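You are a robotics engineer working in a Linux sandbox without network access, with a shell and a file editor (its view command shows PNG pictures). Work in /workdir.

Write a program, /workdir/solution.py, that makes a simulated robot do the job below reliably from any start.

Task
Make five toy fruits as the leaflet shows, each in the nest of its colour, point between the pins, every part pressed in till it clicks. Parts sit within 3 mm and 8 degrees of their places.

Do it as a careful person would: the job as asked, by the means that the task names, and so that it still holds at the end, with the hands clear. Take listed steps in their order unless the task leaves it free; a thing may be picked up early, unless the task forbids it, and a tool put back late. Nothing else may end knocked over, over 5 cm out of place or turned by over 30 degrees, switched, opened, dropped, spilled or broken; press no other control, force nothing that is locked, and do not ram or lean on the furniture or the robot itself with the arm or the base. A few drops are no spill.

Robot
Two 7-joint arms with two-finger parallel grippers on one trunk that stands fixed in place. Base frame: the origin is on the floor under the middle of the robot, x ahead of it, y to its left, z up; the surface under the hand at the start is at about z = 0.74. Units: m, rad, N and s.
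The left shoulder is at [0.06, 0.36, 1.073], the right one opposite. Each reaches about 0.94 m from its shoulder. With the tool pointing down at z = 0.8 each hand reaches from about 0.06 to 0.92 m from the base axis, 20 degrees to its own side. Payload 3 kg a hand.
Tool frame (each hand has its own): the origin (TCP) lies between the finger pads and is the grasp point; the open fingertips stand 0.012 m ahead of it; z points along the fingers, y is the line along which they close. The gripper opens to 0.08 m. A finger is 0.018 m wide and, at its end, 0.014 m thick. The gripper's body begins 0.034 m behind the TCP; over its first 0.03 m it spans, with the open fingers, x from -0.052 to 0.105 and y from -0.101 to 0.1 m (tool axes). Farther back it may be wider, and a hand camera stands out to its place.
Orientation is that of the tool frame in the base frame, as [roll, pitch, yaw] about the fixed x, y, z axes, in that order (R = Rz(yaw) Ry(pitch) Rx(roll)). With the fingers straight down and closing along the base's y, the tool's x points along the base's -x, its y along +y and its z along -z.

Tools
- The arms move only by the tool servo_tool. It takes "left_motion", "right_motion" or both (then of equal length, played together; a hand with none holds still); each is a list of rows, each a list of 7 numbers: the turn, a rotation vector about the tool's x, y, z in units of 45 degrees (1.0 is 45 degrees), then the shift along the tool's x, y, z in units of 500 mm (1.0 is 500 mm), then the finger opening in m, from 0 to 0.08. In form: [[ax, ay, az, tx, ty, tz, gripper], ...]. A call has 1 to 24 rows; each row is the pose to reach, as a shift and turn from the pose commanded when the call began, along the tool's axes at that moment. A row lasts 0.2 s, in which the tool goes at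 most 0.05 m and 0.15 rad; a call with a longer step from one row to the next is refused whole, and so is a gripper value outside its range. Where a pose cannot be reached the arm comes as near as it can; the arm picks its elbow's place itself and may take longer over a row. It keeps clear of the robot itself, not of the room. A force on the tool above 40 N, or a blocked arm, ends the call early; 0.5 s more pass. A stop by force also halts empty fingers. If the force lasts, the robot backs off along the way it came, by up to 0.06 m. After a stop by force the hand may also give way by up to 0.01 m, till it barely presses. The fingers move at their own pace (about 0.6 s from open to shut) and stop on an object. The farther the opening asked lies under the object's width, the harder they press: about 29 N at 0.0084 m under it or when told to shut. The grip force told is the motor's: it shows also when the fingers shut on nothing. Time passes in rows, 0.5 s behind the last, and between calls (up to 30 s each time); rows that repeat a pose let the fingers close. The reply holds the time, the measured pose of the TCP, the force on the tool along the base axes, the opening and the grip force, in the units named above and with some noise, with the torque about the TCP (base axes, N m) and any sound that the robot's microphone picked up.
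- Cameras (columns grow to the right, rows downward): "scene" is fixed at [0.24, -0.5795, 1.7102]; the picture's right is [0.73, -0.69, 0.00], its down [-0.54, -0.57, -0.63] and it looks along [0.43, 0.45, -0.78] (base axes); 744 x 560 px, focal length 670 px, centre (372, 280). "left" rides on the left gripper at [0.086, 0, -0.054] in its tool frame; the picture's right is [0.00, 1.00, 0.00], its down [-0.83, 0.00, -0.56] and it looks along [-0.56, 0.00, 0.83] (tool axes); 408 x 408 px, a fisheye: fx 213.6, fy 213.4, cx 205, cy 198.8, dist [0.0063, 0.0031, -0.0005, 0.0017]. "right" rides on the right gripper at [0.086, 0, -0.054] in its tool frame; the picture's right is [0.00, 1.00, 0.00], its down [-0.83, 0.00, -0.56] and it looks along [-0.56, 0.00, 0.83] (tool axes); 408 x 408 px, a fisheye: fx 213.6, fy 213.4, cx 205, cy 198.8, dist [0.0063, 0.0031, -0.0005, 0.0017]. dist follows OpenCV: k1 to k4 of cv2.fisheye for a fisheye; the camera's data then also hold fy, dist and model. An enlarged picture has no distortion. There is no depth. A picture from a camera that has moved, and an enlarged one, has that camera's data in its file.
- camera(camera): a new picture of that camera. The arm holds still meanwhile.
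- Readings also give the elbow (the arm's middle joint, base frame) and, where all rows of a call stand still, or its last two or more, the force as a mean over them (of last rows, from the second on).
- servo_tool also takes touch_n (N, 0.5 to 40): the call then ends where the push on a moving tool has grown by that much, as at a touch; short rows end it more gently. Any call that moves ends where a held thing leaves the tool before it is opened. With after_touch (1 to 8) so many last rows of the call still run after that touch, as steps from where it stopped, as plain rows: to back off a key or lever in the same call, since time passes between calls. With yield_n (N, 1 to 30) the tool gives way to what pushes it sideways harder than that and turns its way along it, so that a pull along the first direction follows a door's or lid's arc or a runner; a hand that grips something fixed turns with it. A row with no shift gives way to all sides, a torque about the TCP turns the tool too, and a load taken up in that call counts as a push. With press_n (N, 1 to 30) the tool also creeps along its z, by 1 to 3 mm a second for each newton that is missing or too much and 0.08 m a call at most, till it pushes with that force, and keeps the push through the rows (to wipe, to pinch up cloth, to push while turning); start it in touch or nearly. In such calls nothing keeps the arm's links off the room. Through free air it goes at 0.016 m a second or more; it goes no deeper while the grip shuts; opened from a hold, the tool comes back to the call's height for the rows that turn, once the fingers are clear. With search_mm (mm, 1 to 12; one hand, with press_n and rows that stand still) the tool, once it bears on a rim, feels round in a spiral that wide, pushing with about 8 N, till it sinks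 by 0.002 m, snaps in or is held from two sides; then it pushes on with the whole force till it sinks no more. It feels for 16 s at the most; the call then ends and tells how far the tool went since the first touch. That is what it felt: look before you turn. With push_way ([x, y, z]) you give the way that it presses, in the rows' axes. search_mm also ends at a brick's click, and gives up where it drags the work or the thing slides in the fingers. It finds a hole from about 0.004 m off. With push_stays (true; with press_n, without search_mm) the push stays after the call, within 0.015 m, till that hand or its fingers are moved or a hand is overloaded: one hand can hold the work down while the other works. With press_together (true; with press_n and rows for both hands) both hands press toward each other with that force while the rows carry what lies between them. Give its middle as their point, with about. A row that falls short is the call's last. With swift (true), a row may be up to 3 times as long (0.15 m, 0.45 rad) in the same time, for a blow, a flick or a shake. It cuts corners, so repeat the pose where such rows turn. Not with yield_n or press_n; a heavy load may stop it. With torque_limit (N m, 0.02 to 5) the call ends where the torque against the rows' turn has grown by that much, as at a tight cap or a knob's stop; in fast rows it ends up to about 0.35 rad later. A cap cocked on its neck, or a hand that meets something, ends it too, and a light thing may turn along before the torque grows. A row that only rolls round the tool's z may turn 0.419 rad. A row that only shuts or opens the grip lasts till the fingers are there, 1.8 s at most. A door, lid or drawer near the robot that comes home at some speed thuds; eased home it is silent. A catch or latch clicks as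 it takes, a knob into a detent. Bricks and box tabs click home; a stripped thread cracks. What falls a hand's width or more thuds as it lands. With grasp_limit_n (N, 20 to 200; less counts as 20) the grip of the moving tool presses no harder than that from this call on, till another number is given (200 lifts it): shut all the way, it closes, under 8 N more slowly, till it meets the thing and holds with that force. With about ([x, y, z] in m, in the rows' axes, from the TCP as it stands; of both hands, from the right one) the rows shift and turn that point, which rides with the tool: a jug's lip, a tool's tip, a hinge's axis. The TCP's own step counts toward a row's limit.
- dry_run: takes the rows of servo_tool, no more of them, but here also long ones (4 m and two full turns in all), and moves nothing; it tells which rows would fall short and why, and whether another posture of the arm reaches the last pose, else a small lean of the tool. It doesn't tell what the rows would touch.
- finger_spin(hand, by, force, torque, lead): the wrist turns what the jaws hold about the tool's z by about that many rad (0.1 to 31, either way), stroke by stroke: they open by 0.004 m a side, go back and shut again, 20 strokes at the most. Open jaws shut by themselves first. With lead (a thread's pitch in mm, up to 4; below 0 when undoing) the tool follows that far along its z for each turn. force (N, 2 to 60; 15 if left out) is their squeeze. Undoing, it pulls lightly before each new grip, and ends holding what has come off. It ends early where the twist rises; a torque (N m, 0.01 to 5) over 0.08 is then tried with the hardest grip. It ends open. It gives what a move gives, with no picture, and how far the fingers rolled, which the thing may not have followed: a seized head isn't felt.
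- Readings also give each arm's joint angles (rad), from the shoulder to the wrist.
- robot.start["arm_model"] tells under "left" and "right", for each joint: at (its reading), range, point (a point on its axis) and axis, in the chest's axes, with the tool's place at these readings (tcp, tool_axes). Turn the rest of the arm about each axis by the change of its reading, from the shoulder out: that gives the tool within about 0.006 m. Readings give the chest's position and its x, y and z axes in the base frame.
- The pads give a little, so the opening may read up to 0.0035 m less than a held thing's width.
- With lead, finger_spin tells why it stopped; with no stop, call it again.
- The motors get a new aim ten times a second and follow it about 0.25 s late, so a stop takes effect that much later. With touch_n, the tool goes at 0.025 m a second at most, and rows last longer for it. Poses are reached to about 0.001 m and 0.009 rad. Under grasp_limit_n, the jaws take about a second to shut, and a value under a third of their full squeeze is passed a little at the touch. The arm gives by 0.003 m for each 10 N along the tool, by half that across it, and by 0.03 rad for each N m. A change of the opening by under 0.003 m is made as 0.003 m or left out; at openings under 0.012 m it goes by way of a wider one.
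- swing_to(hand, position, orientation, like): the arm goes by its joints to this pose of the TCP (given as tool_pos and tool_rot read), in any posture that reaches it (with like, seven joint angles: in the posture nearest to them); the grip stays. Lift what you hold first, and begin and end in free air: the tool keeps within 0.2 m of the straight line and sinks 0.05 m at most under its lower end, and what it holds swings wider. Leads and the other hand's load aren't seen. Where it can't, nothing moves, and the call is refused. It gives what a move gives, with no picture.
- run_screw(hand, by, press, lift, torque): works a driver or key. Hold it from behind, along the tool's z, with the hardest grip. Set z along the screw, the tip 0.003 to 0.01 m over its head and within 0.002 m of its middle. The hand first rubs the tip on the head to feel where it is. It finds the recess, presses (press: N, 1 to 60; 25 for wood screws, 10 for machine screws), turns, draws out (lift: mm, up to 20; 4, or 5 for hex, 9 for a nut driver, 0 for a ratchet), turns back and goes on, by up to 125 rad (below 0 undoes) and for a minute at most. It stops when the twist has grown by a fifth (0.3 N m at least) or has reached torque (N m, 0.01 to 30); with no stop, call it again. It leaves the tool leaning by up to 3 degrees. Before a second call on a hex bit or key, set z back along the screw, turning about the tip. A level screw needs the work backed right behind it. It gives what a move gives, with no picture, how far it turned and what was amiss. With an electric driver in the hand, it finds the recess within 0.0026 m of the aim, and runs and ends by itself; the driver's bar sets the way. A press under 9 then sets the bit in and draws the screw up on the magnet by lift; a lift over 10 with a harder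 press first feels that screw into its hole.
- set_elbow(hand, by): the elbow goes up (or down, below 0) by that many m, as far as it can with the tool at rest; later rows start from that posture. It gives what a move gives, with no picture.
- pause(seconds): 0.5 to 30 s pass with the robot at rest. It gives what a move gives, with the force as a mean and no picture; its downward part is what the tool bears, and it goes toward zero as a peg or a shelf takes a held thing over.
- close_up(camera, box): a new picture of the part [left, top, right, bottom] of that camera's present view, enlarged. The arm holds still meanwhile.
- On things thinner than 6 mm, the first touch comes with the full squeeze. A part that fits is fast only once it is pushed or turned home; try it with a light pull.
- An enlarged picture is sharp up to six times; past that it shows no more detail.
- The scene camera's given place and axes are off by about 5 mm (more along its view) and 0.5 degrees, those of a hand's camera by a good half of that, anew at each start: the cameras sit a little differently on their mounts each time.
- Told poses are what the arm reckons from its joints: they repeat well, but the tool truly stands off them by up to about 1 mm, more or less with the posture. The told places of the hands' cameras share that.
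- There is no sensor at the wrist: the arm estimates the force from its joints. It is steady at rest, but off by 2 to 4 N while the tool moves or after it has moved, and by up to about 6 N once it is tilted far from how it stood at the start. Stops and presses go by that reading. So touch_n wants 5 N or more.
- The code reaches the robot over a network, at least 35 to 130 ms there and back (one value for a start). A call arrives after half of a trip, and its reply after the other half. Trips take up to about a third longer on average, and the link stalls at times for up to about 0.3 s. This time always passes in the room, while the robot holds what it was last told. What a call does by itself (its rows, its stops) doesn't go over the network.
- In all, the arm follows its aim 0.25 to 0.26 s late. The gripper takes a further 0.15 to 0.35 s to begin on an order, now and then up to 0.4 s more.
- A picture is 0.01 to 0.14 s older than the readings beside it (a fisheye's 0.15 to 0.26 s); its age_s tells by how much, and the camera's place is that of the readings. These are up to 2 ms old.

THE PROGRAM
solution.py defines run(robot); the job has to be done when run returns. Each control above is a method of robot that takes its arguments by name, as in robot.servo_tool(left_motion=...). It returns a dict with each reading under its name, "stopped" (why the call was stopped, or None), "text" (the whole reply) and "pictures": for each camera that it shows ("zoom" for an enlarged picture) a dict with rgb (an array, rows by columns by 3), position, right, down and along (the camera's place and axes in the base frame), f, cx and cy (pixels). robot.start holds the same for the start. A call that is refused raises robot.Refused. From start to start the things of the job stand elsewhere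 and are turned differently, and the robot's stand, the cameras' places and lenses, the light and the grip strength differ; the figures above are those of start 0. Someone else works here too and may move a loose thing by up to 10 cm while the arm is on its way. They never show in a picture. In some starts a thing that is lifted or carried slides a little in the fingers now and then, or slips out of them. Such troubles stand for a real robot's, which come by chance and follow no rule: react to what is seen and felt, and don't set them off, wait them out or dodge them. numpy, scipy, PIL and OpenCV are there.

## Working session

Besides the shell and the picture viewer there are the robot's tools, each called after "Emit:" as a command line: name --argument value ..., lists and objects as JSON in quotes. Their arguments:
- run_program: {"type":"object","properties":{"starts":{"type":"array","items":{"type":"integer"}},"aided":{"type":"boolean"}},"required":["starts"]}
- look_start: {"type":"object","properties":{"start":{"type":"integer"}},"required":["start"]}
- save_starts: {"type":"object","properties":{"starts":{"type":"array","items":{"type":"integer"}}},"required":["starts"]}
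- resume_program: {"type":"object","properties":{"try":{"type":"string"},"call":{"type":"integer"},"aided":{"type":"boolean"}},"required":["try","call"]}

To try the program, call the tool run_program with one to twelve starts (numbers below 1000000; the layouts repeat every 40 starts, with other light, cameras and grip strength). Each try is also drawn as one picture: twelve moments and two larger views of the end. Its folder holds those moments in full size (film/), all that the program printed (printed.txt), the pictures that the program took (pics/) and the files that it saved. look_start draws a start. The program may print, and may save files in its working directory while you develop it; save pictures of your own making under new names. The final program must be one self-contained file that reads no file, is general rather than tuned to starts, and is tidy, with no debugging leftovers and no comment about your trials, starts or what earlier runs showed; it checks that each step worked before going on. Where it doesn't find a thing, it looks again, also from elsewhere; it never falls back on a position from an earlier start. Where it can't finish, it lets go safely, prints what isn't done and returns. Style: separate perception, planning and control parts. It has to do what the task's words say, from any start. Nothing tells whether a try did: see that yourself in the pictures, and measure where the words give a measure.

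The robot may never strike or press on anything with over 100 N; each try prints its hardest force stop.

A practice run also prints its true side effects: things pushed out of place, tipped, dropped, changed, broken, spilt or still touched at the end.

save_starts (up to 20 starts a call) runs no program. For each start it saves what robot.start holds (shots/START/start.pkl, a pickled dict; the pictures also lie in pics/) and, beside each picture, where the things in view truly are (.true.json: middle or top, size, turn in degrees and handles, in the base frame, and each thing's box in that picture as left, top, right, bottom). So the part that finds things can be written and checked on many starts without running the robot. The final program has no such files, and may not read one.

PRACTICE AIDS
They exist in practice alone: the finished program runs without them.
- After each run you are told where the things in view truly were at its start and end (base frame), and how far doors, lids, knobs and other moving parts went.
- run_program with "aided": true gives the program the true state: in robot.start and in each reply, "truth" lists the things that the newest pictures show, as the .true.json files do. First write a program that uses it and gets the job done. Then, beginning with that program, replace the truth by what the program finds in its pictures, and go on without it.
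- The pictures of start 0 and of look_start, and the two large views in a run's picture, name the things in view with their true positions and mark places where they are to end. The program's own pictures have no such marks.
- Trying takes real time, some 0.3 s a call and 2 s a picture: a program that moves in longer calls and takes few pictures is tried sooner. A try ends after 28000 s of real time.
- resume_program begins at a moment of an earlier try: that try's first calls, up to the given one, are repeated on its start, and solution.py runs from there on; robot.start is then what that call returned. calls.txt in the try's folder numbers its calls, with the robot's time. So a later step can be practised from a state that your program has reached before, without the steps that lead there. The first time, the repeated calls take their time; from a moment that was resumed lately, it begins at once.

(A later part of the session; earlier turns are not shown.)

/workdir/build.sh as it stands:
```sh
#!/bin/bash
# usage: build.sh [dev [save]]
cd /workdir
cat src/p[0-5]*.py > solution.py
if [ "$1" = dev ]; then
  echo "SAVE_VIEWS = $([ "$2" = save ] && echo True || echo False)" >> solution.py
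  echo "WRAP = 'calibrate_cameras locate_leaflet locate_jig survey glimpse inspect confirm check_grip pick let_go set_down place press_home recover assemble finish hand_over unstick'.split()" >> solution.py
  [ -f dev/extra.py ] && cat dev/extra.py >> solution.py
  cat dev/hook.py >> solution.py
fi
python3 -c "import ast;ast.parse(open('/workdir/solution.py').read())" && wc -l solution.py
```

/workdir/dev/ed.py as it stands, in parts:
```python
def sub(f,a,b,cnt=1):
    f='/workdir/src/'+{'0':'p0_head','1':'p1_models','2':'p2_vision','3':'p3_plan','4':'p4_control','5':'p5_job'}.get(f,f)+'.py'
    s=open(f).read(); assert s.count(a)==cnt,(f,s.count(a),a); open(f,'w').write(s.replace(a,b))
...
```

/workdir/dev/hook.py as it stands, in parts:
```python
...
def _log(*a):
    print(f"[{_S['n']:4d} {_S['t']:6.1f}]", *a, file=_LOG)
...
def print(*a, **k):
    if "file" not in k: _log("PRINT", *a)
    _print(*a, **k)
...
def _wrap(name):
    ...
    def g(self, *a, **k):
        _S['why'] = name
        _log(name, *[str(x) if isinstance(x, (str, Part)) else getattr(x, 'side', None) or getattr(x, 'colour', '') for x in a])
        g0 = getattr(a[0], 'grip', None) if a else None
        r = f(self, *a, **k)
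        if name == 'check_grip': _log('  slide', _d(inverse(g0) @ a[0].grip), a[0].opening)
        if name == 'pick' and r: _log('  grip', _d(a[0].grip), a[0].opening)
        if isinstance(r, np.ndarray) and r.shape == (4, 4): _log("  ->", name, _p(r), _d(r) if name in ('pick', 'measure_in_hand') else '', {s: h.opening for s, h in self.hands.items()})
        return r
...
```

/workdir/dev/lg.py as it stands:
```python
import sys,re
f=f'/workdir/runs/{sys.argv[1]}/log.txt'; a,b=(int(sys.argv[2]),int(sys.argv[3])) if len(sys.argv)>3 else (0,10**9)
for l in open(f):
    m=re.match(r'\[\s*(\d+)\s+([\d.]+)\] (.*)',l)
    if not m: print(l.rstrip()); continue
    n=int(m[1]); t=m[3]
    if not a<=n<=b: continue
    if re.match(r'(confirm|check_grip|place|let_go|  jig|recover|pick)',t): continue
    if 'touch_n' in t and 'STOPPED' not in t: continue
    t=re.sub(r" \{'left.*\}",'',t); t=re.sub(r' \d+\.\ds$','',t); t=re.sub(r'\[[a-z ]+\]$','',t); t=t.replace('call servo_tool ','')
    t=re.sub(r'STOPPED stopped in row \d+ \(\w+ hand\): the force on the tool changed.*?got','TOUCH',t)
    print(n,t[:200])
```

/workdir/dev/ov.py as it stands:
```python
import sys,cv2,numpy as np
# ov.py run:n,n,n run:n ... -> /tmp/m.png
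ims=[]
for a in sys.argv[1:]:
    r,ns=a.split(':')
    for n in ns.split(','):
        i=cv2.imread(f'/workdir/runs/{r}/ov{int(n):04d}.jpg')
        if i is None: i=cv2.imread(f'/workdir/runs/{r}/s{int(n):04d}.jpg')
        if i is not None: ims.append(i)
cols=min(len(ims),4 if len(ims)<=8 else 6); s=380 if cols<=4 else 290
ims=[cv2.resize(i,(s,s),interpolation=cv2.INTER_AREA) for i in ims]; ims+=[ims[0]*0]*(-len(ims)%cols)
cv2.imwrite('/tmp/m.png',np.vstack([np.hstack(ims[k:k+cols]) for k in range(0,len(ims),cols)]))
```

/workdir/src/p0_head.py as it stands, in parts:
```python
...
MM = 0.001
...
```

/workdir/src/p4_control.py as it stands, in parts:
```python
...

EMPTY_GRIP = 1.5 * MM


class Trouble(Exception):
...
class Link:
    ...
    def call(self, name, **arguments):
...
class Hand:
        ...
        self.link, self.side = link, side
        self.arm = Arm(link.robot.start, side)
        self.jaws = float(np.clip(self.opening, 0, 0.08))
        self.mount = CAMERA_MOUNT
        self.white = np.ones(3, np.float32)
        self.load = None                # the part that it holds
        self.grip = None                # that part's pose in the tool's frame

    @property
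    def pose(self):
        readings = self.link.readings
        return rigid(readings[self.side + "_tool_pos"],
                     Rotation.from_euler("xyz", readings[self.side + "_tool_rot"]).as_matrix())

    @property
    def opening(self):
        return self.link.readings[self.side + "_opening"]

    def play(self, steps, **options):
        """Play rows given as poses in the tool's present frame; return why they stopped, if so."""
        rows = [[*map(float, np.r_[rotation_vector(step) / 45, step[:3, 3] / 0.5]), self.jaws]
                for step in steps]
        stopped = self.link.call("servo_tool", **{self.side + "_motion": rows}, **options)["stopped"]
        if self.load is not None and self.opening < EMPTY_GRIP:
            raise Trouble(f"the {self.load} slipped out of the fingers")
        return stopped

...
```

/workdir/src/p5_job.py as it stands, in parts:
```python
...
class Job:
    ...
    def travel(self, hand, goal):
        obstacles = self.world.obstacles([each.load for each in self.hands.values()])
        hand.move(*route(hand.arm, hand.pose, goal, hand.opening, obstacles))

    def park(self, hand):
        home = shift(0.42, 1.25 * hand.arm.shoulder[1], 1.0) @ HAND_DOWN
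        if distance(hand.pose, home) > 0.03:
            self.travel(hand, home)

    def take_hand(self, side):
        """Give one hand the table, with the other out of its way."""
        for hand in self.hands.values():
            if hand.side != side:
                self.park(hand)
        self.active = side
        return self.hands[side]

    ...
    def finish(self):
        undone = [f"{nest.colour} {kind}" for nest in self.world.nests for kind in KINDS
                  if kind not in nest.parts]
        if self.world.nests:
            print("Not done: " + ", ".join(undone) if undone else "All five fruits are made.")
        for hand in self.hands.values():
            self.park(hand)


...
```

```bash
cd /workdir && grep -n "" runs/024_start3/log.txt | awk -F: '{print}' | sed -n '1,5p' | cut -c1-200; grep -E "^(18[5-9]|19[0-9]|29[6-9]|30[0-9]) " runs/024_start3/log.txt | cut -c1-250
```

```text
1:[   0    0.0] calibrate_cameras
2:[   6    8.2]   mount q0.97 d[ 2.4 -2.9  4.8] r[-0.1 -0.1 -0. ]
3:[  10   11.2]   mount q0.94 d[ 2.4 -3.5  1.8] r[ 0.1  0.1 -0. ]
4:[  10   11.2] locate_leaflet
5:[  15   20.5]   leaflet q0.59 (888.2,-64.6,740.0) h-6.0 l0.0 3.6s
```

```bash
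cd /workdir && grep -E "^\[ *(18[5-9]|19[0-9]|29[6-9]|30[0-9]) " runs/024_start3/log.txt | cut -c1-330; ls runs/024_start3 | grep -v -E '^(f|v|ov)[0-9]'; ls runs/024_start3/film | head -20
```

```text
[ 185  332.3] confirm left sprig
[ 186  332.3]   find1 sprig leaf q0.84 (529.7,-35.0,743.6) h-30.1 l173.3 ERR [-0.8 -0.7  1.5] yaw 179.9 [dark leaf sprig] 0.3s
[ 186  332.3] TEST assemble sprig
[ 186  332.3] assemble sprig orange
[ 186  332.3] PLAN sprig at (529.7,-35.0,743.6) h-30.1 l173.3: left ROOT_HOLD az0 p-170 F -> other hand cost 131 0.1s
[ 186  332.3] pick left sprig left
[ 188  339.1] confirm left sprig
[ 189  339.1]   find1 sprig leaf q0.82 (530.2,-33.9,742.1) h-30.6 l173.2 ERR [-0.3  0.4 -0. ] yaw 179.4 [dark leaf sprig] 0.3s
[ 194  348.5]    call servo_tool {'touch_n': 7} STOPPED stopped in row 16 (left hand): the force on the tool changed by as much as was asked; the commanded pose now lies on the row's line, as far along as the tool got [] [-2.1, 0.6, -0.4] [0.5272, -0.0317, 0.7547] 0.043
[ 196  352.3] PRINT orange fruit: the fingers missed the sprig
[ 196  352.3] recover
[ 197  354.4]    call pause {'seconds': 1.5}  [] [0.9, 0.9, -0.3] [0.4208, -0.4499, 0.9998] 0.0456
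[ 198  355.8] PLAN sprig at (530.2,-33.9,742.1) h-30.6 l173.2: left ROOT_HOLD az0 p-170  -> other hand cost 177 0.1s
[ 198  355.8] pick left sprig left
[ 298  553.8] set_down left
[ 301  566.2]    call servo_tool {'touch_n': 6} STOPPED stopped in row 17 (left hand): the force on the tool changed by as much as was asked; the commanded pose now lies on the row's line, as far along as the tool got [] [-2.7, 0.2, -1.0] [0.5304, -0.0336, 0.763] 0.0326
[ 301  566.2] let_go left 
[ 304  570.5] confirm left orange face shell
[ 305  570.5]   find1 face orange q0.85 (530.6,-33.5,754.5) h-0.1 l179.1 ERR [1.2 0.5 6.5] yaw 179.9 [orange face shell] 0.2s
[ 305  570.5] TEST assemble face
[ 305  570.5] assemble face orange
[ 305  570.5] PLAN orange face shell at (530.6,-33.5,754.5) h-0.1 l179.1: left DEEP_HOLD az42 p-180  -> other hand cost 133 1.3s
[ 305  570.5] pick left orange face shell left
[ 308  583.0]    call servo_tool {} STOPPED stopped in row 13 (left hand): the arm was blocked (arm near the other arm); the commanded pose is now the measured one [] [0.0, 0.3, -0.2] [0.5308, -0.0322, 0.8302] 0.0596
[ 308  583.0] PRINT orange fruit: the left arm stopped in row 13 (left hand): the arm was blocked (arm near the other arm); the commanded pose is now the measured one
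[ 308  583.0] recover
[ 309  585.1]    call pause {'seconds': 1.5}  [] [-0.3, 1.7, -0.6] [0.4197, -0.4497, 0.9996] 0.0397
[ 309  585.1] PLAN orange face shell at (530.6,-33.5,754.5) h-0.1 l179.1: left DEEP_HOLD az-42 p-180  -> other hand cost 134 1.2s
[ 309  585.1] pick left orange face shell left
calls.txt
film
film.png
log.txt
pics
printed.txt
solution.py
00_0s.png
01_27s.png
02_63s.png
03_92s.png
04_123s.png
05_177s.png
06_224s.png
07_314s.png
08_391s.png
09_492s.png
10_677s.png
11_714s.png
```

```bash
cd /workdir && cp dev/extra.py dev/x_fliptest.py && cat > dev/extra.py <<'EOF'

def run(robot):
    s = robot.start
    for k in s:
        if any(w in k for w in ('elbow', 'joint', 'tool_')): print(k, s[k])
    print(s['text'][:600])
    m = s.get('arm_model')
    if m: print({k: m[k]['range'] for k in m})
EOF
./build.sh dev
```

```text
1655 solution.py
```

Emit:
resume_program --try "024_start3" --call 308

```text
start 3: the program ran to its end; ended at 583 s after 0 calls; force stops 0; side effects: none; picture: runs/025_start3/film.png
truly, at the start (base frame, m): orange back shell middle [0.657, 0.139, 0.752], turned -70.0 degrees; dark leaf sprig middle [0.778, -0.061, 0.758], turned -87.0 degrees; orange face shell middle [0.831, -0.408, 0.768], turned -97.0 degrees; yellow back shell middle [0.771, 0.064, 0.752], turned -110.0 degrees; dark leaf sprig middle [0.777, -0.122, 0.758], turned -98.0 degrees; yellow face shell middle [0.899, -0.42, 0.768], turned -42.0 degrees; red back shell middle [0.656, 0.079, 0.752], turned -25.0 degrees; dark leaf sprig middle [0.775, -0.185, 0.758], turned -89.0 degrees; red face shell middle [0.768, -0.418, 0.768], turned -67.0 degrees; purple back shell middle [0.765, 0.128, 0.752], turned 65.0 degrees;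 dark leaf sprig middle [0.774, -0.248, 0.758], turned -83.0 degrees; purple face shell middle [0.794, -0.481, 0.768], turned -127.0 degrees; green back shell middle [0.712, 0.099, 0.752], turned -155.0 degrees; dark leaf sprig middle [0.772, -0.308, 0.758], turned -94.0 degrees; green face shell middle [0.857, -0.466, 0.768], turned -62.0 degrees; sprig rest middle [0.775, -0.185, 0.748], turned -91.0 degrees
truly, at the end (base frame, m): orange back shell middle [0.678, -0.06, 0.762], turned -89.0 degrees; dark leaf sprig middle [0.655, -0.061, 0.771], turned -89.0 degrees; orange face shell middle [0.533, -0.034, 0.748], turned 90.0 degrees; yellow back shell middle [0.771, 0.064, 0.752], turned -110.0 degrees; dark leaf sprig middle [0.777, -0.122, 0.758], turned -98.0 degrees; yellow face shell middle [0.899, -0.42, 0.768], turned -42.0 degrees; red back shell middle [0.656, 0.079, 0.752], turned -25.0 degrees; dark leaf sprig middle [0.775, -0.185, 0.758], turned -89.0 degrees; red face shell middle [0.768, -0.418, 0.768], turned -67.0 degrees; purple back shell middle [0.765, 0.128, 0.752], turned 65.0 degrees; dark leaf sprig middle [0.774, -0.248, 0.758], turned -83.0 degrees; purple face shell middle [0.794, -0.481, 0.768], turned -127.0 degrees; green back shell middle [0.712, 0.099, 0.752], turned -155.0 degrees; dark leaf sprig middle [0.772, -0.308, 0.758], turned -94.0 degrees; green face shell middle [0.857, -0.466, 0.768], turned -62.0 degrees; small steel tray middle [0.709, 0.102, 0.747], turned -5.0 degrees
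left_tool_pos [0.5309, -0.0322, 0.8301]
left_tool_rot [-3.133, -0.009, -0.457]
left_joint angles [-1.36, -1.244, 1.855, 1.881, 1.325, 1.201, -3.606]
left_elbow [0.0731, 0.043, 1.152]
right_tool_pos [0.42, -0.4494, 0.9997]
right_tool_rot [3.14, 0.002, -3.134]
right_joint angles [-1.351, -0.909, 1.073, 2.662, 0.846, 1.19, -0.906]
right_elbow [0.082, -0.1238, 1.298]
left joints allow a turn about the tool's z of [0.0, -5.585]
time_s: 583.0
left_tool_pos: [0.5309, -0.0322, 0.8301]
left_tool_rot: [-3.133, -0.009, -0.457]
left_wrist_force: [0.0, 0.3, -0.2]
left_torque: [-0.16, 0.17, 0.11]
left_opening: 0.0596
left_grip_force: 0.1
left_joint angles: [-1.36, -1.244, 1.855, 1.881, 1.325, 1.201, -3.606]
left_elbow: [0.0731, 0.043, 1.152]
right_tool_pos: [0.42, -0.4494, 0.9997]
right_tool_rot: [3.14, 0.002, -3.134]
right_wrist_force: [-0.3, 1.9, -0.7]
right_torque: [-0.09, 0.12, 0.06]
right_opening: 0.0397
right_grip_force: 0.1
right_joint angles: [-1.351, -0.909, 1.073, 2.662, 0.846, 1.19, -0.906]
right_elbow: [0.082, -0.
{'left': [[-2.86234, 2.86234], [-1.72788, 1.72788], [-2.86234, 2.86234], [0.10472, 3.03687], [-2.86234, 2.86234], [-0.57596, 3.12414], [-3.64774, 2.07694]], 'right': [[-2.86234, 2.86234], [-1.72788, 1.72788], [-2.86234, 2.86234], [0.10472, 3.03687], [-2.86234, 2.86234], [-0.57596, 3.12414], [-3.64774, 2.07694]]}
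calls 0 time 0.0
```

```bash
cd /workdir && cat > dev/extra.py <<'EOF'

def run(robot):
    for side in ('right', 'left'):
        for by in (0.3, 0.3):
            try:
                r = robot.set_elbow(hand=side, by=by)
                print(side, r['time_s'], r[side + '_joint angles'], r[side + '_elbow'], r[side + '_tool_pos'], r[side + '_tool_rot'], r['stopped'], r['text'].splitlines()[0][:200])
            except robot.Refused as e:
                print('refused', e)
EOF
./build.sh dev
```

```text
1656 solution.py
```

Emit:
resume_program --try "024_start3" --call 308

```text
start 3: the program ran to its end; ended at 589 s after 4 calls; force stops 0; side effects: none; picture: runs/026_start3/film.png
truly, at the start (base frame, m): orange back shell middle [0.657, 0.139, 0.752], turned -70.0 degrees; dark leaf sprig middle [0.778, -0.061, 0.758], turned -87.0 degrees; orange face shell middle [0.831, -0.408, 0.768], turned -97.0 degrees; yellow back shell middle [0.771, 0.064, 0.752], turned -110.0 degrees; dark leaf sprig middle [0.777, -0.122, 0.758], turned -98.0 degrees; yellow face shell middle [0.899, -0.42, 0.768], turned -42.0 degrees; red back shell middle [0.656, 0.079, 0.752], turned -25.0 degrees; dark leaf sprig middle [0.775, -0.185, 0.758], turned -89.0 degrees; red face shell middle [0.768, -0.418, 0.768], turned -67.0 degrees; purple back shell middle [0.765, 0.128, 0.752], turned 65.0 degrees; dark leaf sprig middle [0.774, -0.248, 0.758], turned -83.0 degrees; purple face shell middle [0.794, -0.481, 0.768], turned -127.0 degrees; green back shell middle [0.712, 0.099, 0.752], turned -155.0 degrees; dark leaf sprig middle [0.772, -0.308, 0.758], turned -94.0 degrees; green face shell middle [0.857, -0.466, 0.768], turned -62.0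 degrees; sprig rest middle [0.775, -0.185, 0.748], turned -91.0 degrees
truly, at the end (base frame, m): orange back shell middle [0.678, -0.06, 0.762], turned -89.0 degrees; dark leaf sprig middle [0.655, -0.061, 0.771], turned -89.0 degrees; orange face shell middle [0.533, -0.034, 0.748], turned 90.0 degrees; yellow back shell middle [0.771, 0.064, 0.752], turned -110.0 degrees; dark leaf sprig middle [0.777, -0.122, 0.758], turned -98.0 degrees; yellow face shell middle [0.899, -0.42, 0.768], turned -42.0 degrees; red back shell middle [0.656, 0.079, 0.752], turned -25.0 degrees; dark leaf sprig middle [0.775, -0.185, 0.758], turned -89.0 degrees; red face shell middle [0.768, -0.418, 0.768], turned -67.0 degrees; purple back shell middle [0.765, 0.128, 0.752], turned 65.0 degrees; dark leaf sprig middle [0.774, -0.248, 0.758], turned -83.0 degrees; purple face shell middle [0.794, -0.481, 0.768], turned -127.0 degrees; green back shell middle [0.712, 0.099, 0.752], turned -155.0 degrees; dark leaf sprig middle [0.772, -0.308, 0.758], turned -94.0 degrees; green face shell middle [0.857, -0.466, 0.768], turned -62.0 degrees; small steel tray middle [0.709, 0.102, 0.747], turned -5.0 degrees
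right 585.1 [-0.335, -0.452, 0.094, 2.728, 0.056, 0.864, -0.295] [0.002, -0.3319, 1.3929] [0.4195, -0.4497, 0.9998] [3.14, 0.002, -3.134] None time_s: 585.1
right 586.0 [-0.337, -0.452, 0.094, 2.728, 0.058, 0.864, -0.295] [0.0019, -0.331, 1.3931] [0.4195, -0.4497, 0.9998] [3.14, 0.002, -3.134] None time_s: 586.0
left 588.1 [-2.164, -0.562, 2.859, 1.976, 0.234, 0.628, -3.054] [0.211, 0.178, 1.298] [0.5299, -0.0335, 0.8306] [-3.131, -0.01, -0.459] None time_s: 588.1
left 589.0 [-2.164, -0.562, 2.859, 1.976, 0.239, 0.628, -3.058] [0.211, 0.178, 1.298] [0.53, -0.0331, 0.8303] [-3.133, -0.009, -0.459] None time_s: 589.0
calls 0 time 0.0
```

```bash
cd /workdir && cat > dev/extra.py <<'EOF'

def run(robot):
    for side, y in (('right', -0.45), ('left', 0.45)):
        try:
            r = robot.swing_to(hand=side, position=[0.42, y, 1.0], orientation=[np.pi, 0, np.pi], like=[0, 0, 0, 2, 0, 1, 0])
            print(side, r['time_s'], r[side + '_joint angles'], r[side + '_elbow'], r[side + '_tool_pos'], r[side + '_tool_rot'], r['stopped'], r['text'].splitlines()[0][:200])
        except robot.Refused as e:
            print('refused', e)
EOF
./build.sh dev; cat dev/ed.py
```

```text
1655 solution.py
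def sub(f,a,b,cnt=1):
    f='/workdir/src/'+{'0':'p0_head','1':'p1_models','2':'p2_vision','3':'p3_plan','4':'p4_control','5':'p5_job'}.get(f,f)+'.py'
    s=open(f).read(); assert s.count(a)==cnt,(f,s.count(a),a); open(f,'w').write(s.replace(a,b))
def cut(f,a,b,new):
    f='/workdir/src/'+{'0':'p0_head','1':'p1_models','2':'p2_vision','3':'p3_plan','4':'p4_control','5':'p5_job'}.get(f,f)+'.py'
    s=open(f).read(); assert s.count(a)==1,(f,s.count(a),a); i=s.index(a); j=s.index(b,i+1) if b else len(s); open(f,'w').write(s[:i]+new+s[j:])
```

Emit:
resume_program --try "024_start3" --call 308

```text
start 3: the program ran to its end; ended at 590 s after 2 calls; force stops 0; side effects: none; picture: runs/027_start3/film.png
truly, at the start (base frame, m): orange back shell middle [0.657, 0.139, 0.752], turned -70.0 degrees; dark leaf sprig middle [0.778, -0.061, 0.758], turned -87.0 degrees; orange face shell middle [0.831, -0.408, 0.768], turned -97.0 degrees; yellow back shell middle [0.771, 0.064, 0.752], turned -110.0 degrees; dark leaf sprig middle [0.777, -0.122, 0.758], turned -98.0 degrees; yellow face shell middle [0.899, -0.42, 0.768], turned -42.0 degrees; red back shell middle [0.656, 0.079, 0.752], turned -25.0 degrees; dark leaf sprig middle [0.775, -0.185, 0.758], turned -89.0 degrees; red face shell middle [0.768, -0.418, 0.768], turned -67.0 degrees; purple back shell middle [0.765, 0.128, 0.752], turned 65.0 degrees; dark leaf sprig middle [0.774, -0.248, 0.758], turned -83.0 degrees; purple face shell middle [0.794, -0.481, 0.768], turned -127.0 degrees; green back shell middle [0.712, 0.099, 0.752], turned -155.0 degrees; dark leaf sprig middle [0.772, -0.308, 0.758], turned -94.0 degrees; green face shell middle [0.857, -0.466, 0.768],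 turned -62.0 degrees; sprig rest middle [0.775, -0.185, 0.748], turned -91.0 degrees
truly, at the end (base frame, m): orange back shell middle [0.678, -0.06, 0.762], turned -89.0 degrees; dark leaf sprig middle [0.655, -0.061, 0.771], turned -89.0 degrees; orange face shell middle [0.533, -0.034, 0.748], turned 90.0 degrees; yellow back shell middle [0.771, 0.064, 0.752], turned -110.0 degrees; dark leaf sprig middle [0.777, -0.122, 0.758], turned -98.0 degrees; yellow face shell middle [0.899, -0.42, 0.768], turned -42.0 degrees; red back shell middle [0.656, 0.079, 0.752], turned -25.0 degrees; dark leaf sprig middle [0.775, -0.185, 0.758], turned -89.0 degrees; red face shell middle [0.768, -0.418, 0.768], turned -67.0 degrees; purple back shell middle [0.765, 0.128, 0.752], turned 65.0 degrees; dark leaf sprig middle [0.774, -0.248, 0.758], turned -83.0 degrees; purple face shell middle [0.794, -0.481, 0.768], turned -127.0 degrees; green back shell middle [0.712, 0.099, 0.752], turned -155.0 degrees; dark leaf sprig middle [0.772, -0.308, 0.758], turned -94.0 degrees; green face shell middle [0.857, -0.466, 0.768], turned -62.0 degrees
right 584.9 [-0.668, -0.487, 0.436, 2.717, 0.255, 0.89, -0.443] [0.0179, -0.2819, 1.3869] [0.4201, -0.4499, 0.9998] [3.141, -0.004, -3.14] None time_s: 584.9
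left 589.9 [-0.667, -0.49, 0.436, 2.721, 0.255, 0.885, -0.442] [0.0161, 0.2809, 1.3871] [0.4199, 0.4495, 0.9997] [3.138, 0.002, 3.138] None time_s: 589.9
calls 0 time 0.0
```

```bash
cd /workdir/dev && rm -f extra.py && python3 - <<'EOF'
from ed import *
sub('4', '''EMPTY_GRIP = 1.5 * MM
''', '''EMPTY_GRIP = 1.5 * MM
ELBOW_UP = [0, 0, 0, 2, 0, 1, 0]
''')
sub('4', '''    def play(self, steps, **options):''', '''    @property
    def twisted(self):
        """Whether the elbow has wandered to the side, which costs the wrist its range."""
        return abs(self.link.readings[self.side + "_joint angles"][2]) > 0.9

    def untwist(self):
        readings = self.link.readings
        self.link.call("swing_to", hand=self.side, position=readings[self.side + "_tool_pos"],
                       orientation=readings[self.side + "_tool_rot"], like=ELBOW_UP)

    def play(self, steps, **options):''')
sub('5', '''            self.travel(hand, home)

''', '''            self.travel(hand, home)
        if hand.twisted:
            hand.untwist()

''')
sub('5', '''            if hand.side != side:
                self.park(hand)''', '''            if hand.side != side or (hand.twisted and hand.load is None):
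                self.park(hand)''')
s=open('hook.py').read()
s=s.replace("""        g0 = getattr(a[0], 'grip', None) if a else None
""","""        g0 = getattr(a[0], 'grip', None) if a else None
        if name in ('let_go', 'confirm') and isinstance(a[0], Hand): _log('  joints', a[0].side, self.link.readings[a[0].side + '_joint angles'])
""")
open('hook.py','w').write(s)
s=open('lg.py').read()
s=s.replace("|  jig|","|  jig|  joints|")
open('lg.py','w').write(s)
EOF
cat > /workdir/dev/sm.py <<'EOF'
"""summary of runs: python3 dev/sm.py 028"""
import sys,re,glob,ast
import numpy as np
for d in sorted(sum((glob.glob(f'/workdir/runs/{p}*') for p in sys.argv[1:]),[])):
    try: L=open(d+'/log.txt').read().splitlines()
    except Exception: continue
    j3=[abs(ast.literal_eval(l[l.rindex('['):])[2]) for l in L if '  joints' in l]
    snaps=sum(l.count('heard: snap') for l in L)
    print(d.split('/')[-1], 'snaps',snaps,'plans',sum('PLAN' in l for l in L),'inspect',sum('] inspect' in l for l in L),'glimpse',sum('] glimpse' in l for l in L),'swing',sum('swing_to' in l for l in L),'j3max',max(j3,default=0), L[-1][:60])
    for l in L:
        if ('PRINT' in l and 'All five' not in l) or 'Traceback' in l or 'Error' in l or ('heard' in l and 'snap' not in l) or ('STOPPED' in l and 'as much as was asked' not in l):
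            print('    ',re.sub(r'\s+',' ',l)[:190])
EOF
cd /workdir && ./build.sh dev
```

```text
1661 solution.py
```

Emit:
run_program --starts '[0,4,5,6,8,9]' --aided true

```text
start 0: the program ran to its end; ended at 934 s after 586 calls; force stops 0; side effects: none; picture: runs/028_start0/film.png
truly, at the start (base frame, m): orange back shell middle [0.614, 0.143, 0.752], turned -50.0 degrees; dark leaf sprig middle [0.813, -0.034, 0.758], turned -76.0 degrees; orange face shell middle [0.836, -0.474, 0.768], turned -118.0 degrees; yellow back shell middle [0.747, 0.11, 0.752], turned -90.0 degrees; dark leaf sprig middle [0.823, -0.094, 0.758], turned -87.0 degrees; yellow face shell middle [0.895, -0.51, 0.768], turned -63.0 degrees; red back shell middle [0.633, 0.086, 0.752], turned -5.0 degrees; dark leaf sprig middle [0.834, -0.156, 0.758], turned -78.0 degrees; red face shell middle [0.774, -0.461, 0.768], turned -88.0 degrees; purple back shell middle [0.719, 0.169, 0.752], turned 85.0 degrees; dark leaf sprig middle [0.844, -0.218, 0.758], turned -72.0 degrees; purple face shell middle [0.775, -0.529, 0.768], turned -148.0 degrees; green back shell middle [0.68, 0.123, 0.752], turned -135.0 degrees; dark leaf sprig middle [0.854, -0.278, 0.758], turned -83.0 degrees; green face shell middle [0.839, -0.537, 0.768], turned -83.0 degrees; small steel tray middle [0.676, 0.125, 0.747], turned 15.0 degrees
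truly, at the end (base frame, m): orange back shell middle [0.728, -0.06, 0.762], turned -90.0 degrees; dark leaf sprig middle [0.705, -0.06, 0.771], turned -90.0 degrees; orange face shell middle [0.728, -0.06, 0.78], turned -90.0 degrees; yellow back shell middle [0.728, -0.122, 0.762], turned -90.0 degrees; dark leaf sprig middle [0.705, -0.122, 0.771], turned -89.0 degrees; yellow face shell middle [0.728, -0.122, 0.78], turned -90.0 degrees; dark leaf sprig middle [0.705, -0.184, 0.771], turned -90.0 degrees; red face shell middle [0.728, -0.184, 0.78], turned -90.0 degrees; purple back shell middle [0.728, -0.246, 0.762], turned -90.0 degrees; dark leaf sprig middle [0.705, -0.246, 0.771], turned -90.0 degrees; purple face shell middle [0.728, -0.246, 0.78], turned -90.0 degrees; green back shell middle [0.728, -0.308, 0.762], turned -89.0 degrees; dark leaf sprig middle [0.705, -0.308, 0.771], turned -91.0 degrees; green face shell middle [0.728, -0.308, 0.78], turned -89.0 degrees; blender jug middle [0.665, 0.7, 0.776], turned -90.0 degrees
yellow fruit: the fingers met something beside the yellow face shell
yellow fruit: the yellow face shell has shifted in the fingers
All five fruits are made.
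calls 586 time 934.0

start 4: the program ran to its end; ended at 715 s after 464 calls; force stops 0; side effects: none; picture: runs/028_start4/film.png
truly, at the start (base frame, m): orange back shell middle [0.645, 0.177, 0.752], turned -78.0 degrees; dark leaf sprig middle [0.783, -0.041, 0.758], turned -88.0 degrees; orange face shell middle [0.621, -0.379, 0.768], turned -134.0 degrees; yellow back shell middle [0.747, 0.086, 0.752], turned -118.0 degrees; dark leaf sprig middle [0.782, -0.101, 0.758], turned -99.0 degrees; yellow face shell middle [0.668, -0.43, 0.768], turned -79.0 degrees; red back shell middle [0.636, 0.117, 0.752], turned -33.0 degrees; dark leaf sprig middle [0.78, -0.164, 0.758], turned -90.0 degrees; red face shell middle [0.564, -0.35, 0.768], turned -104.0 degrees; purple back shell middle [0.75, 0.151, 0.752], turned 57.0 degrees; dark leaf sprig middle [0.778, -0.227, 0.758], turned -84.0 degrees; purple face shell middle [0.547, -0.416, 0.768], turned -164.0 degrees; green back shell middle [0.694, 0.129, 0.752], turned -163.0 degrees; dark leaf sprig middle [0.776, -0.288, 0.758], turned -95.0 degrees; green face shell middle [0.607, -0.441, 0.768], turned -99.0 degrees; sprig rest middle [0.78, -0.164, 0.748], turned -92.0 degrees
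truly, at the end (base frame, m): orange back shell middle [0.678, -0.01, 0.762], turned -90.0 degrees; dark leaf sprig middle [0.655, -0.01, 0.771], turned -88.0 degrees; orange face shell middle [0.678, -0.01, 0.78], turned -90.0 degrees; yellow back shell middle [0.678, -0.072, 0.762], turned -90.0 degrees; dark leaf sprig middle [0.655, -0.072, 0.771], turned -89.0 degrees; yellow face shell middle [0.678, -0.072, 0.78], turned -90.0 degrees; red back shell middle [0.678, -0.134, 0.762], turned -90.0 degrees; dark leaf sprig middle [0.655, -0.134, 0.771], turned -91.0 degrees; red face shell middle [0.678, -0.134, 0.78], turned -91.0 degrees; purple back shell middle [0.678, -0.196, 0.762], turned -90.0 degrees; dark leaf sprig middle [0.655, -0.196, 0.771], turned -89.0 degrees; purple face shell middle [0.678, -0.196, 0.78], turned -90.0 degrees; green back shell middle [0.678, -0.258, 0.762], turned -89.0 degrees; dark leaf sprig middle [0.655, -0.259, 0.771], turned -87.0 degrees; green face shell middle [0.678, -0.258, 0.78], turned -88.0 degrees; peg board middle [0.605, -0.404, 0.756], turned -114.0 degrees
All five fruits are made.
calls 464 time 715.1

start 5: the program ran to its end; ended at 735 s after 510 calls; force stops 0; side effects: none; picture: runs/028_start5/film.png
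truly, at the start (base frame, m): orange back shell middle [0.515, 0.118, 0.752], turned -35.0 degrees; dark leaf sprig middle [0.788, -0.04, 0.758], turned -75.0 degrees; orange face shell middle [0.733, -0.412, 0.768], turned -94.0 degrees; yellow back shell middle [0.652, 0.122, 0.752], turned -75.0 degrees; dark leaf sprig middle [0.8, -0.099, 0.758], turned -86.0 degrees; yellow face shell middle [0.802, -0.42, 0.768], turned -39.0 degrees; red back shell middle [0.549, 0.069, 0.752], turned 10.0 degrees; dark leaf sprig middle [0.813, -0.161, 0.758], turned -77.0 degrees; red face shell middle [0.671, -0.426, 0.768], turned -64.0 degrees; purple back shell middle [0.609, 0.171, 0.752], turned 100.0 degrees; dark leaf sprig middle [0.825, -0.223, 0.758], turned -71.0 degrees; purple face shell middle [0.7, -0.487, 0.768], turned -124.0 degrees; green back shell middle [0.584, 0.117, 0.752], turned -120.0 degrees; dark leaf sprig middle [0.837, -0.282, 0.758], turned -82.0 degrees; green face shell middle [0.762, -0.468, 0.768], turned -59.0 degrees; small steel tray middle [0.579, 0.118, 0.747], turned 30.0 degrees
truly, at the end (base frame, m): orange back shell middle [0.678, -0.01, 0.762], turned -90.0 degrees; dark leaf sprig middle [0.655, -0.01, 0.771], turned -88.0 degrees; orange face shell middle [0.678, -0.01, 0.78], turned -89.0 degrees; yellow back shell middle [0.678, -0.072, 0.762], turned -91.0 degrees; dark leaf sprig middle [0.655, -0.072, 0.771], turned -91.0 degrees; yellow face shell middle [0.678, -0.072, 0.78], turned -90.0 degrees; red back shell middle [0.678, -0.134, 0.762], turned -90.0 degrees; dark leaf sprig middle [0.655, -0.135, 0.771], turned -87.0 degrees; red face shell middle [0.678, -0.134, 0.78], turned -90.0 degrees; purple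 back shell middle [0.678, -0.196, 0.762], turned -90.0 degrees; dark leaf sprig middle [0.655, -0.196, 0.771], turned -90.0 degrees; purple face shell middle [0.678, -0.196, 0.78], turned -91.0 degrees; green back shell middle [0.678, -0.258, 0.762], turned -90.0 degrees; dark leaf sprig middle [0.655, -0.258, 0.771], turned -92.0 degrees; green face shell middle [0.678, -0.258, 0.78], turned -90.0 degrees; peg board middle [0.737, -0.441, 0.756], turned -74.0 degrees
yellow fruit: the yellow face shell has shifted in the fingers
All five fruits are made.
calls 510 time 735.0

start 6: the program ran to its end; ended at 750 s after 504 calls; force stops 0; side effects: none; picture: runs/028_start6/film.png
truly, at the start (base frame, m): orange back shell middle [0.555, 0.185, 0.752], turned -36.0 degrees; dark leaf sprig middle [0.729, -0.034, 0.758], turned -84.0 degrees; orange face shell middle [0.698, -0.387, 0.768], turned -123.0 degrees; yellow back shell middle [0.692, 0.186, 0.752], turned -76.0 degrees; dark leaf sprig middle [0.731, -0.094, 0.758], turned -95.0 degrees; yellow face shell middle [0.755, -0.427, 0.768], turned -68.0 degrees; red back shell middle [0.588, 0.134, 0.752], turned 9.0 degrees; dark leaf sprig middle [0.734, -0.158, 0.758], turned -86.0 degrees; red face shell middle [0.637, -0.369, 0.768], turned -93.0 degrees; purple back shell middle [0.65, 0.236, 0.752], turned 99.0 degrees; dark leaf sprig middle [0.736, -0.22, 0.758], turned -80.0 degrees; purple face shell middle [0.633, -0.437, 0.768], turned -153.0 degrees; green back shell middle [0.623, 0.182, 0.752], turned -121.0 degrees; dark leaf sprig middle [0.738, -0.281, 0.758], turned -91.0 degrees; green face shell middle [0.697, -0.45, 0.768], turned -88.0 degrees; sprig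 rest middle [0.734, -0.157, 0.748], turned -88.0 degrees
truly, at the end (base frame, m): orange back shell middle [0.628, -0.01, 0.762], turned -90.0 degrees; dark leaf sprig middle [0.605, -0.01, 0.771], turned -92.0 degrees; orange face shell middle [0.628, -0.01, 0.78], turned -90.0 degrees; yellow back shell middle [0.628, -0.072, 0.762], turned -90.0 degrees; dark leaf sprig middle [0.605, -0.072, 0.771], turned -89.0 degrees; yellow face shell middle [0.628, -0.072, 0.78], turned -90.0 degrees; red back shell middle [0.628, -0.134, 0.762], turned -90.0 degrees; dark leaf sprig middle [0.605, -0.134, 0.771], turned -89.0 degrees; red face shell middle [0.628, -0.134, 0.78], turned -88.0 degrees; purple back shell middle [0.628, -0.196, 0.762], turned -90.0 degrees; dark leaf sprig middle [0.605, -0.196, 0.771], turned -88.0 degrees; purple face shell middle [0.628, -0.196, 0.78], turned -90.0 degrees; green back shell middle [0.628, -0.258, 0.762], turned -90.0 degrees; dark leaf sprig middle [0.605, -0.258, 0.771], turned -90.0 degrees; green face shell middle [0.628, -0.258, 0.78], turned -90.0 degrees; peg board middle [0.687, -0.414, 0.756], turned -103.0 degrees
All five fruits are made.
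calls 504 time 749.9

start 8: the program ran to its end; ended at 1383 s after 765 calls; force stops 0; side effects: none; picture: runs/028_start8/film.png
truly, at the start (base frame, m): orange back shell middle [0.578, 0.181, 0.752], turned -52.0 degrees; dark leaf sprig middle [0.747, -0.056, 0.758], turned -86.0 degrees; orange face shell middle [0.655, -0.436, 0.768], turned -122.0 degrees; yellow back shell middle [0.71, 0.144, 0.752], turned -92.0 degrees; dark leaf sprig middle [0.748, -0.116, 0.758], turned -97.0 degrees; yellow face shell middle [0.711, -0.476, 0.768], turned -67.0 degrees; red back shell middle [0.596, 0.123, 0.752], turned -7.0 degrees; dark leaf sprig middle [0.748, -0.18, 0.758], turned -88.0 degrees; red face shell middle [0.593, -0.419, 0.768], turned -92.0 degrees; purple back shell middle [0.684, 0.203, 0.752], turned 83.0 degrees; dark leaf sprig middle [0.749, -0.243, 0.758], turned -82.0 degrees; purple face shell middle [0.589, -0.487, 0.768], turned -152.0 degrees; green back shell middle [0.643, 0.159, 0.752], turned -137.0 degrees; dark leaf sprig middle [0.749, -0.303, 0.758], turned -93.0 degrees; green face shell middle [0.653, -0.499, 0.768], turned -87.0 degrees; small steel tray middle [0.639, 0.161, 0.747], turned 13.0 degrees
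truly, at the end (base frame, m): orange back shell middle [0.628, -0.01, 0.762], turned -90.0 degrees; dark leaf sprig middle [0.605, -0.01, 0.771], turned -90.0 degrees; orange face shell middle [0.628, -0.01, 0.78], turned -90.0 degrees; yellow back shell middle [0.628, -0.072, 0.762], turned -91.0 degrees; dark leaf sprig middle [0.605, -0.072, 0.771], turned -90.0 degrees; yellow face shell middle [0.628, -0.072, 0.78], turned -90.0 degrees; red back shell middle [0.628, -0.134, 0.762], turned -90.0 degrees; dark leaf sprig middle [0.605, -0.134, 0.771], turned -91.0 degrees; red face shell middle [0.628, -0.134, 0.78], turned -90.0 degrees; purple back shell middle [0.628, -0.196, 0.762], turned -90.0 degrees; dark leaf sprig middle [0.605, -0.259, 0.771], turned -87.0 degrees; purple face shell middle [0.586, -0.487, 0.768], turned -152.0 degrees; green back shell middle [0.628, -0.258, 0.762], turned -90.0 degrees; dark leaf sprig middle [0.749, -0.303, 0.758], turned -93.0 degrees; green face shell middle [0.628, -0.258, 0.78], turned -90.0 degrees; peg board middle [0.641, -0.463, 0.756], turned -102.0 degrees
red fruit: the red face shell slipped out of the fingers
Not done: purple sprig, purple face
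calls 765 time 1382.8

start 9: the program ran to its end; ended at 897 s after 606 calls; force stops 0; side effects: none; picture: runs/028_start9/film.png
truly, at the start (base frame, m): orange back shell middle [0.587, 0.171, 0.752], turned -32.0 degrees; dark leaf sprig middle [0.864, -0.053, 0.758], turned -86.0 degrees; orange face shell middle [0.706, -0.389, 0.768], turned -106.0 degrees; yellow back shell middle [0.724, 0.182, 0.752], turned -72.0 degrees; dark leaf sprig middle [0.864, -0.113, 0.758], turned -97.0 degrees; yellow face shell middle [0.771, -0.412, 0.768], turned -51.0 degrees; red back shell middle [0.624, 0.123, 0.752], turned 13.0 degrees; dark leaf sprig middle [0.864, -0.176, 0.758], turned -88.0 degrees; red face shell middle [0.642, -0.39, 0.768], turned -76.0 degrees; purple back shell middle [0.679, 0.228, 0.752], turned 103.0 degrees; dark leaf sprig middle [0.864, -0.239, 0.758], turned -82.0 degrees; purple face shell middle [0.658, -0.456, 0.768], turned -136.0 degrees; green back shell middle [0.656, 0.173, 0.752], turned -117.0 degrees; dark leaf sprig middle [0.864, -0.3, 0.758], turned -93.0 degrees; green face shell middle [0.723, -0.45, 0.768], turned -71.0 degrees; small steel tray middle [0.651, 0.173, 0.747], turned 33.0 degrees
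truly, at the end (base frame, m): orange back shell middle [0.728, -0.01, 0.762], turned -90.0 degrees; dark leaf sprig middle [0.705, -0.01, 0.771], turned -90.0 degrees; orange face shell middle [0.728, -0.01, 0.78], turned -90.0 degrees; yellow back shell middle [0.728, -0.072, 0.762], turned -90.0 degrees; dark leaf sprig middle [0.705, -0.072, 0.771], turned -92.0 degrees; yellow face shell middle [0.728, -0.072, 0.78], turned -90.0 degrees; red back shell middle [0.728, -0.134, 0.762], turned -90.0 degrees; dark leaf sprig middle [0.705, -0.134, 0.771], turned -88.0 degrees; red face shell middle [0.728, -0.134, 0.78], turned -91.0 degrees; purple back shell middle [0.728, -0.196, 0.762], turned -90.0 degrees; dark leaf sprig middle [0.705, -0.196, 0.771], turned -90.0 degrees; purple face shell middle [0.728, -0.196, 0.78], turned -90.0 degrees; green back shell middle [0.728, -0.258, 0.762], turned -87.0 degrees; dark leaf sprig middle [0.705, -0.259, 0.771], turned -87.0 degrees; green face shell middle [0.728, -0.258, 0.78], turned -87.0 degrees; peg board middle [0.703, -0.418, 0.756], turned -86.0 degrees
yellow fruit: the left arm fell short
All five fruits are made.
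calls 606 time 896.6
```

```bash
cd /workdir && python3 dev/sm.py 028; grep -n "assemble sprig purple" runs/028_start8/log.txt; python3 dev/lg.py 028_start8 0 2000 | awk '/assemble sprig purple/{f=1} f' | head -40
```

```text
028_start0 snaps 15 plans 22 inspect 2 glimpse 3 swing 1 j3max 0.684 [ 586  934.0] END cpu 63.238392759
     [ 434 655.8] PRINT yellow fruit: the fingers met something beside the yellow face shell
     [ 471 745.4] PRINT yellow fruit: the yellow face shell has shifted in the fingers
028_start4 snaps 15 plans 15 inspect 0 glimpse 2 swing 0 j3max 0.583 [ 464  715.1] END cpu 31.514894342
028_start5 snaps 16 plans 17 inspect 1 glimpse 2 swing 0 j3max 0.506 [ 510  735.0] END cpu 38.550321369
     [ 368 504.7] PRINT yellow fruit: the yellow face shell has shifted in the fingers
     [ 498 717.9] call servo_tool {} ['heard: pop'] [0.2, -1.6, -0.8] [0.6746, -0.2593, 0.817] 0.033
028_start6 snaps 15 plans 16 inspect 1 glimpse 2 swing 1 j3max 0.555 [ 504  749.9] END cpu 40.207103423
028_start8 snaps 13 plans 33 inspect 17 glimpse 4 swing 6 j3max 2.344 [ 765 1382.8] END cpu 129.961520165
     [ 686 1260.7] call servo_tool {} STOPPED stopped in row 5 (right hand): the held thing left the tool; the commanded pose is now the measured one [] [-0.2, -2.1, -0.4] [0.599, -0.343, 0.8301]
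     [ 686 1260.7] PRINT red fruit: the red face shell slipped out of the fingers
     [ 764 1379.4] PRINT Not done: purple sprig, purple face
028_start9 snaps 15 plans 18 inspect 3 glimpse 8 swing 1 j3max 0.738 [ 606  896.6] END cpu 54.922396263
     [ 178 233.3] PRINT yellow fruit: the left arm fell short
232:[ 293  415.5] assemble sprig purple
293 assemble sprig purple
293 PLAN sprig at (749.8,-242.8,757.3) h8.6 l6.1: right LEAF_HOLD az0 p0  -> seat cost 19
296   find1 sprig leaf q1.00 (749.3,-242.4,757.6) h8.3 l5.8 ERR [-0.2  0.5 -0.4] yaw 0.3 
297   find1 sprig leaf q0.98 (749.8,-303.0,757.8) h-2.6 l5.5 ERR [ 0.2 -0.  -0.2] yaw 0.4 
304   grip d[-9.9 -0.2  4.7] r[ -0.  179.9   0.4] 0.0382
307   find1 sprig leaf q0.91 (634.3,-196.3,823.0) h-0.3 l0.2 ERR [-0.3  0.7  0. ] yaw -0.3 
307   find1 sprig leaf q0.89 (634.5,-196.4,822.9) h-0.7 l0.4 ERR [-0.1  0.6 -0.1] yaw -0.7 
307   slide d[-0.5  0.2  0.8] r[ 0. -0. -0.] 0.0382
318   find1 sprig leaf q0.93 (604.0,-195.7,772.2) h-1.4 l0.6 ERR [-0.6  0.3  0.2] yaw 0.6 
318 PLAN sprig at (604.0,-195.7,772.2) h-1.4 l0.6: right LEAF_HOLD az0 p0  -> seat cost 0
320   find1 sprig leaf q0.92 (604.3,-196.0,772.3) h-1.5 l0.8 ERR [-0.3  0.1  0.3] yaw 0.5 
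325   grip d[-10.2  -0.    4.6] r[ -0.1 179.9  -0.1] 0.0382
328   find1 sprig leaf q0.78 (637.2,-195.7,822.9) h-0.5 l0.5 ERR [ 0.6  0.3 -0.1] yaw 0.5 
328   find1 sprig leaf q0.94 (636.0,-195.7,823.7) h-1.1 l1.0 ERR [-0.6  0.3  0.7] yaw -0.1 
328   slide d[-0.5 -0.1 -0. ] r[-0.4  1.1 -0.6] 0.0382
339   find1 sprig leaf q0.16 (588.6,-181.6,761.4) h-0.3 l1.2 ERR [-7.  15.4  7.4] yaw 5.7 
339 inspect sprig 
346   find3 sprig leaf q0.81 (594.5,-197.4,753.4) h174.1 l173.6 ERR [ 0.1 -0.4 -0.7] yaw -179.9 
346 PLAN sprig at (594.5,-197.4,753.4) h174.1 l173.6: right ROOT_HOLD az0 p-170 F -> other hand cost 176
350   find1 sprig leaf q0.00 (594.5,-197.4,753.4) h174.1 l173.6 ERR [ 0.1 -0.4 -0.7] yaw -179.9 
350 inspect sprig 
361   find3 sprig leaf q0.81 (594.4,-197.0,753.5) h173.8 l173.7 ERR [-0.1 -0.1 -0.6] yaw 179.8 
361 PLAN sprig at (594.4,-197.0,753.5) h173.8 l173.7: right ROOT_HOLD az0 p-170 F -> other hand cost 175
365   find1 sprig leaf q0.00 (594.4,-197.0,753.5) h173.8 l173.7 ERR [-0.1 -0.1 -0.6] yaw 179.8 
365 inspect sprig 
376   find3 sprig leaf q0.88 (594.4,-197.2,753.9) h174.1 l173.5 ERR [-0.1 -0.3 -0.2] yaw -179.9 
376 PLAN sprig at (594.4,-197.2,753.9) h174.1 l173.5: right ROOT_HOLD az0 p-170 F -> other hand cost 170
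380   find1 sprig leaf q0.00 (594.4,-197.2,753.9) h174.1 l173.5 ERR [-0.1 -0.3 -0.2] yaw -179.9 
380 inspect sprig 
391   find3 sprig leaf q0.81 (594.5,-197.1,753.9) h174.0 l173.7 ERR [ 0.1 -0.1 -0.2] yaw 180.0 
391 PLAN sprig at (594.5,-197.1,753.9) h174.0 l173.7: right ROOT_HOLD az0 p-170 F -> other hand cost 171
395   find1 sprig leaf q0.00 (594.5,-197.1,753.9) h174.0 l173.7 ERR [ 0.1 -0.1 -0.2] yaw 180.0 
395 inspect sprig 
406   find3 sprig leaf q0.91 (594.3,-197.3,753.9) h174.0 l173.6 ERR [-0.1 -0.3 -0.2] yaw 180.0 
406 PLAN sprig at (594.3,-197.3,753.9) h174.0 l173.6: right ROOT_HOLD az0 p-170 F -> other hand cost 169
410   find1 sprig leaf q0.00 (594.3,-197.3,753.9) h174.0 l173.6 ERR [-0.1 -0.3 -0.2] yaw 180.0 
410 inspect sprig 
421   find3 sprig leaf q0.86 (594.5,-197.3,753.8) h174.1 l173.5 ERR [ 0.1 -0.3 -0.3] yaw -179.9 
421 PLAN sprig at (594.5,-197.3,753.8) h174.1 l173.5: right ROOT_HOLD az0 p-170 F -> other hand cost 171
425   find1 sprig leaf q0.00 (594.5,-197.3,753.8) h174.1 l173.5 ERR [ 0.1 -0.3 -0.3] yaw -179.9 
```

```bash
cd /workdir && grep -E "^\[ *(30[4-9]|31[0-9]|32[5-9]|33[0-9]) " runs/028_start8/log.txt | grep -v joints | cut -c1-200; python3 dev/ov.py 028_start8:305,306,318,327,339,346,350,365
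```

```text
[ 304  433.0]   grip d[-9.9 -0.2  4.7] r[ -0.  179.9   0.4] 0.0382
[ 304  433.0] place right purple
[ 306  435.6] check_grip right
[ 307  435.6]   find1 sprig leaf q0.91 (634.3,-196.3,823.0) h-0.3 l0.2 ERR [-0.3  0.7  0. ] yaw -0.3 [dark leaf sprig] 0.1s
[ 307  435.6]   find1 sprig leaf q0.89 (634.5,-196.4,822.9) h-0.7 l0.4 ERR [-0.1  0.6 -0.1] yaw -0.7 [dark leaf sprig] 0.1s
[ 307  435.6]   slide d[-0.5  0.2  0.8] r[ 0. -0. -0.] 0.0382
[ 314  444.4] let_go right 
[ 317  449.9] confirm right sprig
[ 318  449.9]   find1 sprig leaf q0.93 (604.0,-195.7,772.2) h-1.4 l0.6 ERR [-0.6  0.3  0.2] yaw 0.6 [dark leaf sprig] 0.2s
[ 318  449.9] PLAN sprig at (604.0,-195.7,772.2) h-1.4 l0.6: right LEAF_HOLD az0 p0  -> seat cost 0 0.1s
[ 318  449.9] pick right sprig right
[ 319  451.4] confirm right sprig
[ 325  461.9]   grip d[-10.2  -0.    4.6] r[ -0.1 179.9  -0.1] 0.0382
[ 325  461.9] place right purple
[ 327  463.7] check_grip right
[ 328  463.7]   find1 sprig leaf q0.78 (637.2,-195.7,822.9) h-0.5 l0.5 ERR [ 0.6  0.3 -0.1] yaw 0.5 [dark leaf sprig] 0.1s
[ 328  463.7]   find1 sprig leaf q0.94 (636.0,-195.7,823.7) h-1.1 l1.0 ERR [-0.6  0.3  0.7] yaw -0.1 [dark leaf sprig] 0.1s
[ 328  463.7]   slide d[-0.5 -0.1 -0. ] r[-0.4  1.1 -0.6] 0.0382
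[ 335  473.3] let_go right 
[ 338  477.8] confirm right sprig
[ 339  477.8]   find1 sprig leaf q0.16 (588.6,-181.6,761.4) h-0.3 l1.2 ERR [-7.  15.4  7.4] yaw 5.7 [dark leaf sprig] 0.1s
[ 339  477.8] inspect sprig [ WARN:0@0.008] global loadsave.cpp:275 findDecoder imread_('/workdir/runs/028_start8/ov0305.jpg'): can't open/read file: check file path/integrity
[ WARN:0@0.008] global loadsave.cpp:275 findDecoder imread_('/workdir/runs/028_start8/s0305.jpg'): can't open/read file: check file path/integrity
[ WARN:0@0.008] global loadsave.cpp:275 findDecoder imread_('/workdir/runs/028_start8/ov0306.jpg'): can't open/read file: check file path/integrity
[ WARN:0@0.008] global loadsave.cpp:275 findDecoder imread_('/workdir/runs/028_start8/s0306.jpg'): can't open/read file: check file path/integrity
[ WARN:0@0.010] global loadsave.cpp:275 findDecoder imread_('/workdir/runs/028_start8/ov0327.jpg'): can't open/read file: check file path/integrity
[ WARN:0@0.010] global loadsave.cpp:275 findDecoder imread_('/workdir/runs/028_start8/s0327.jpg'): can't open/read file: check file path/integrity
```

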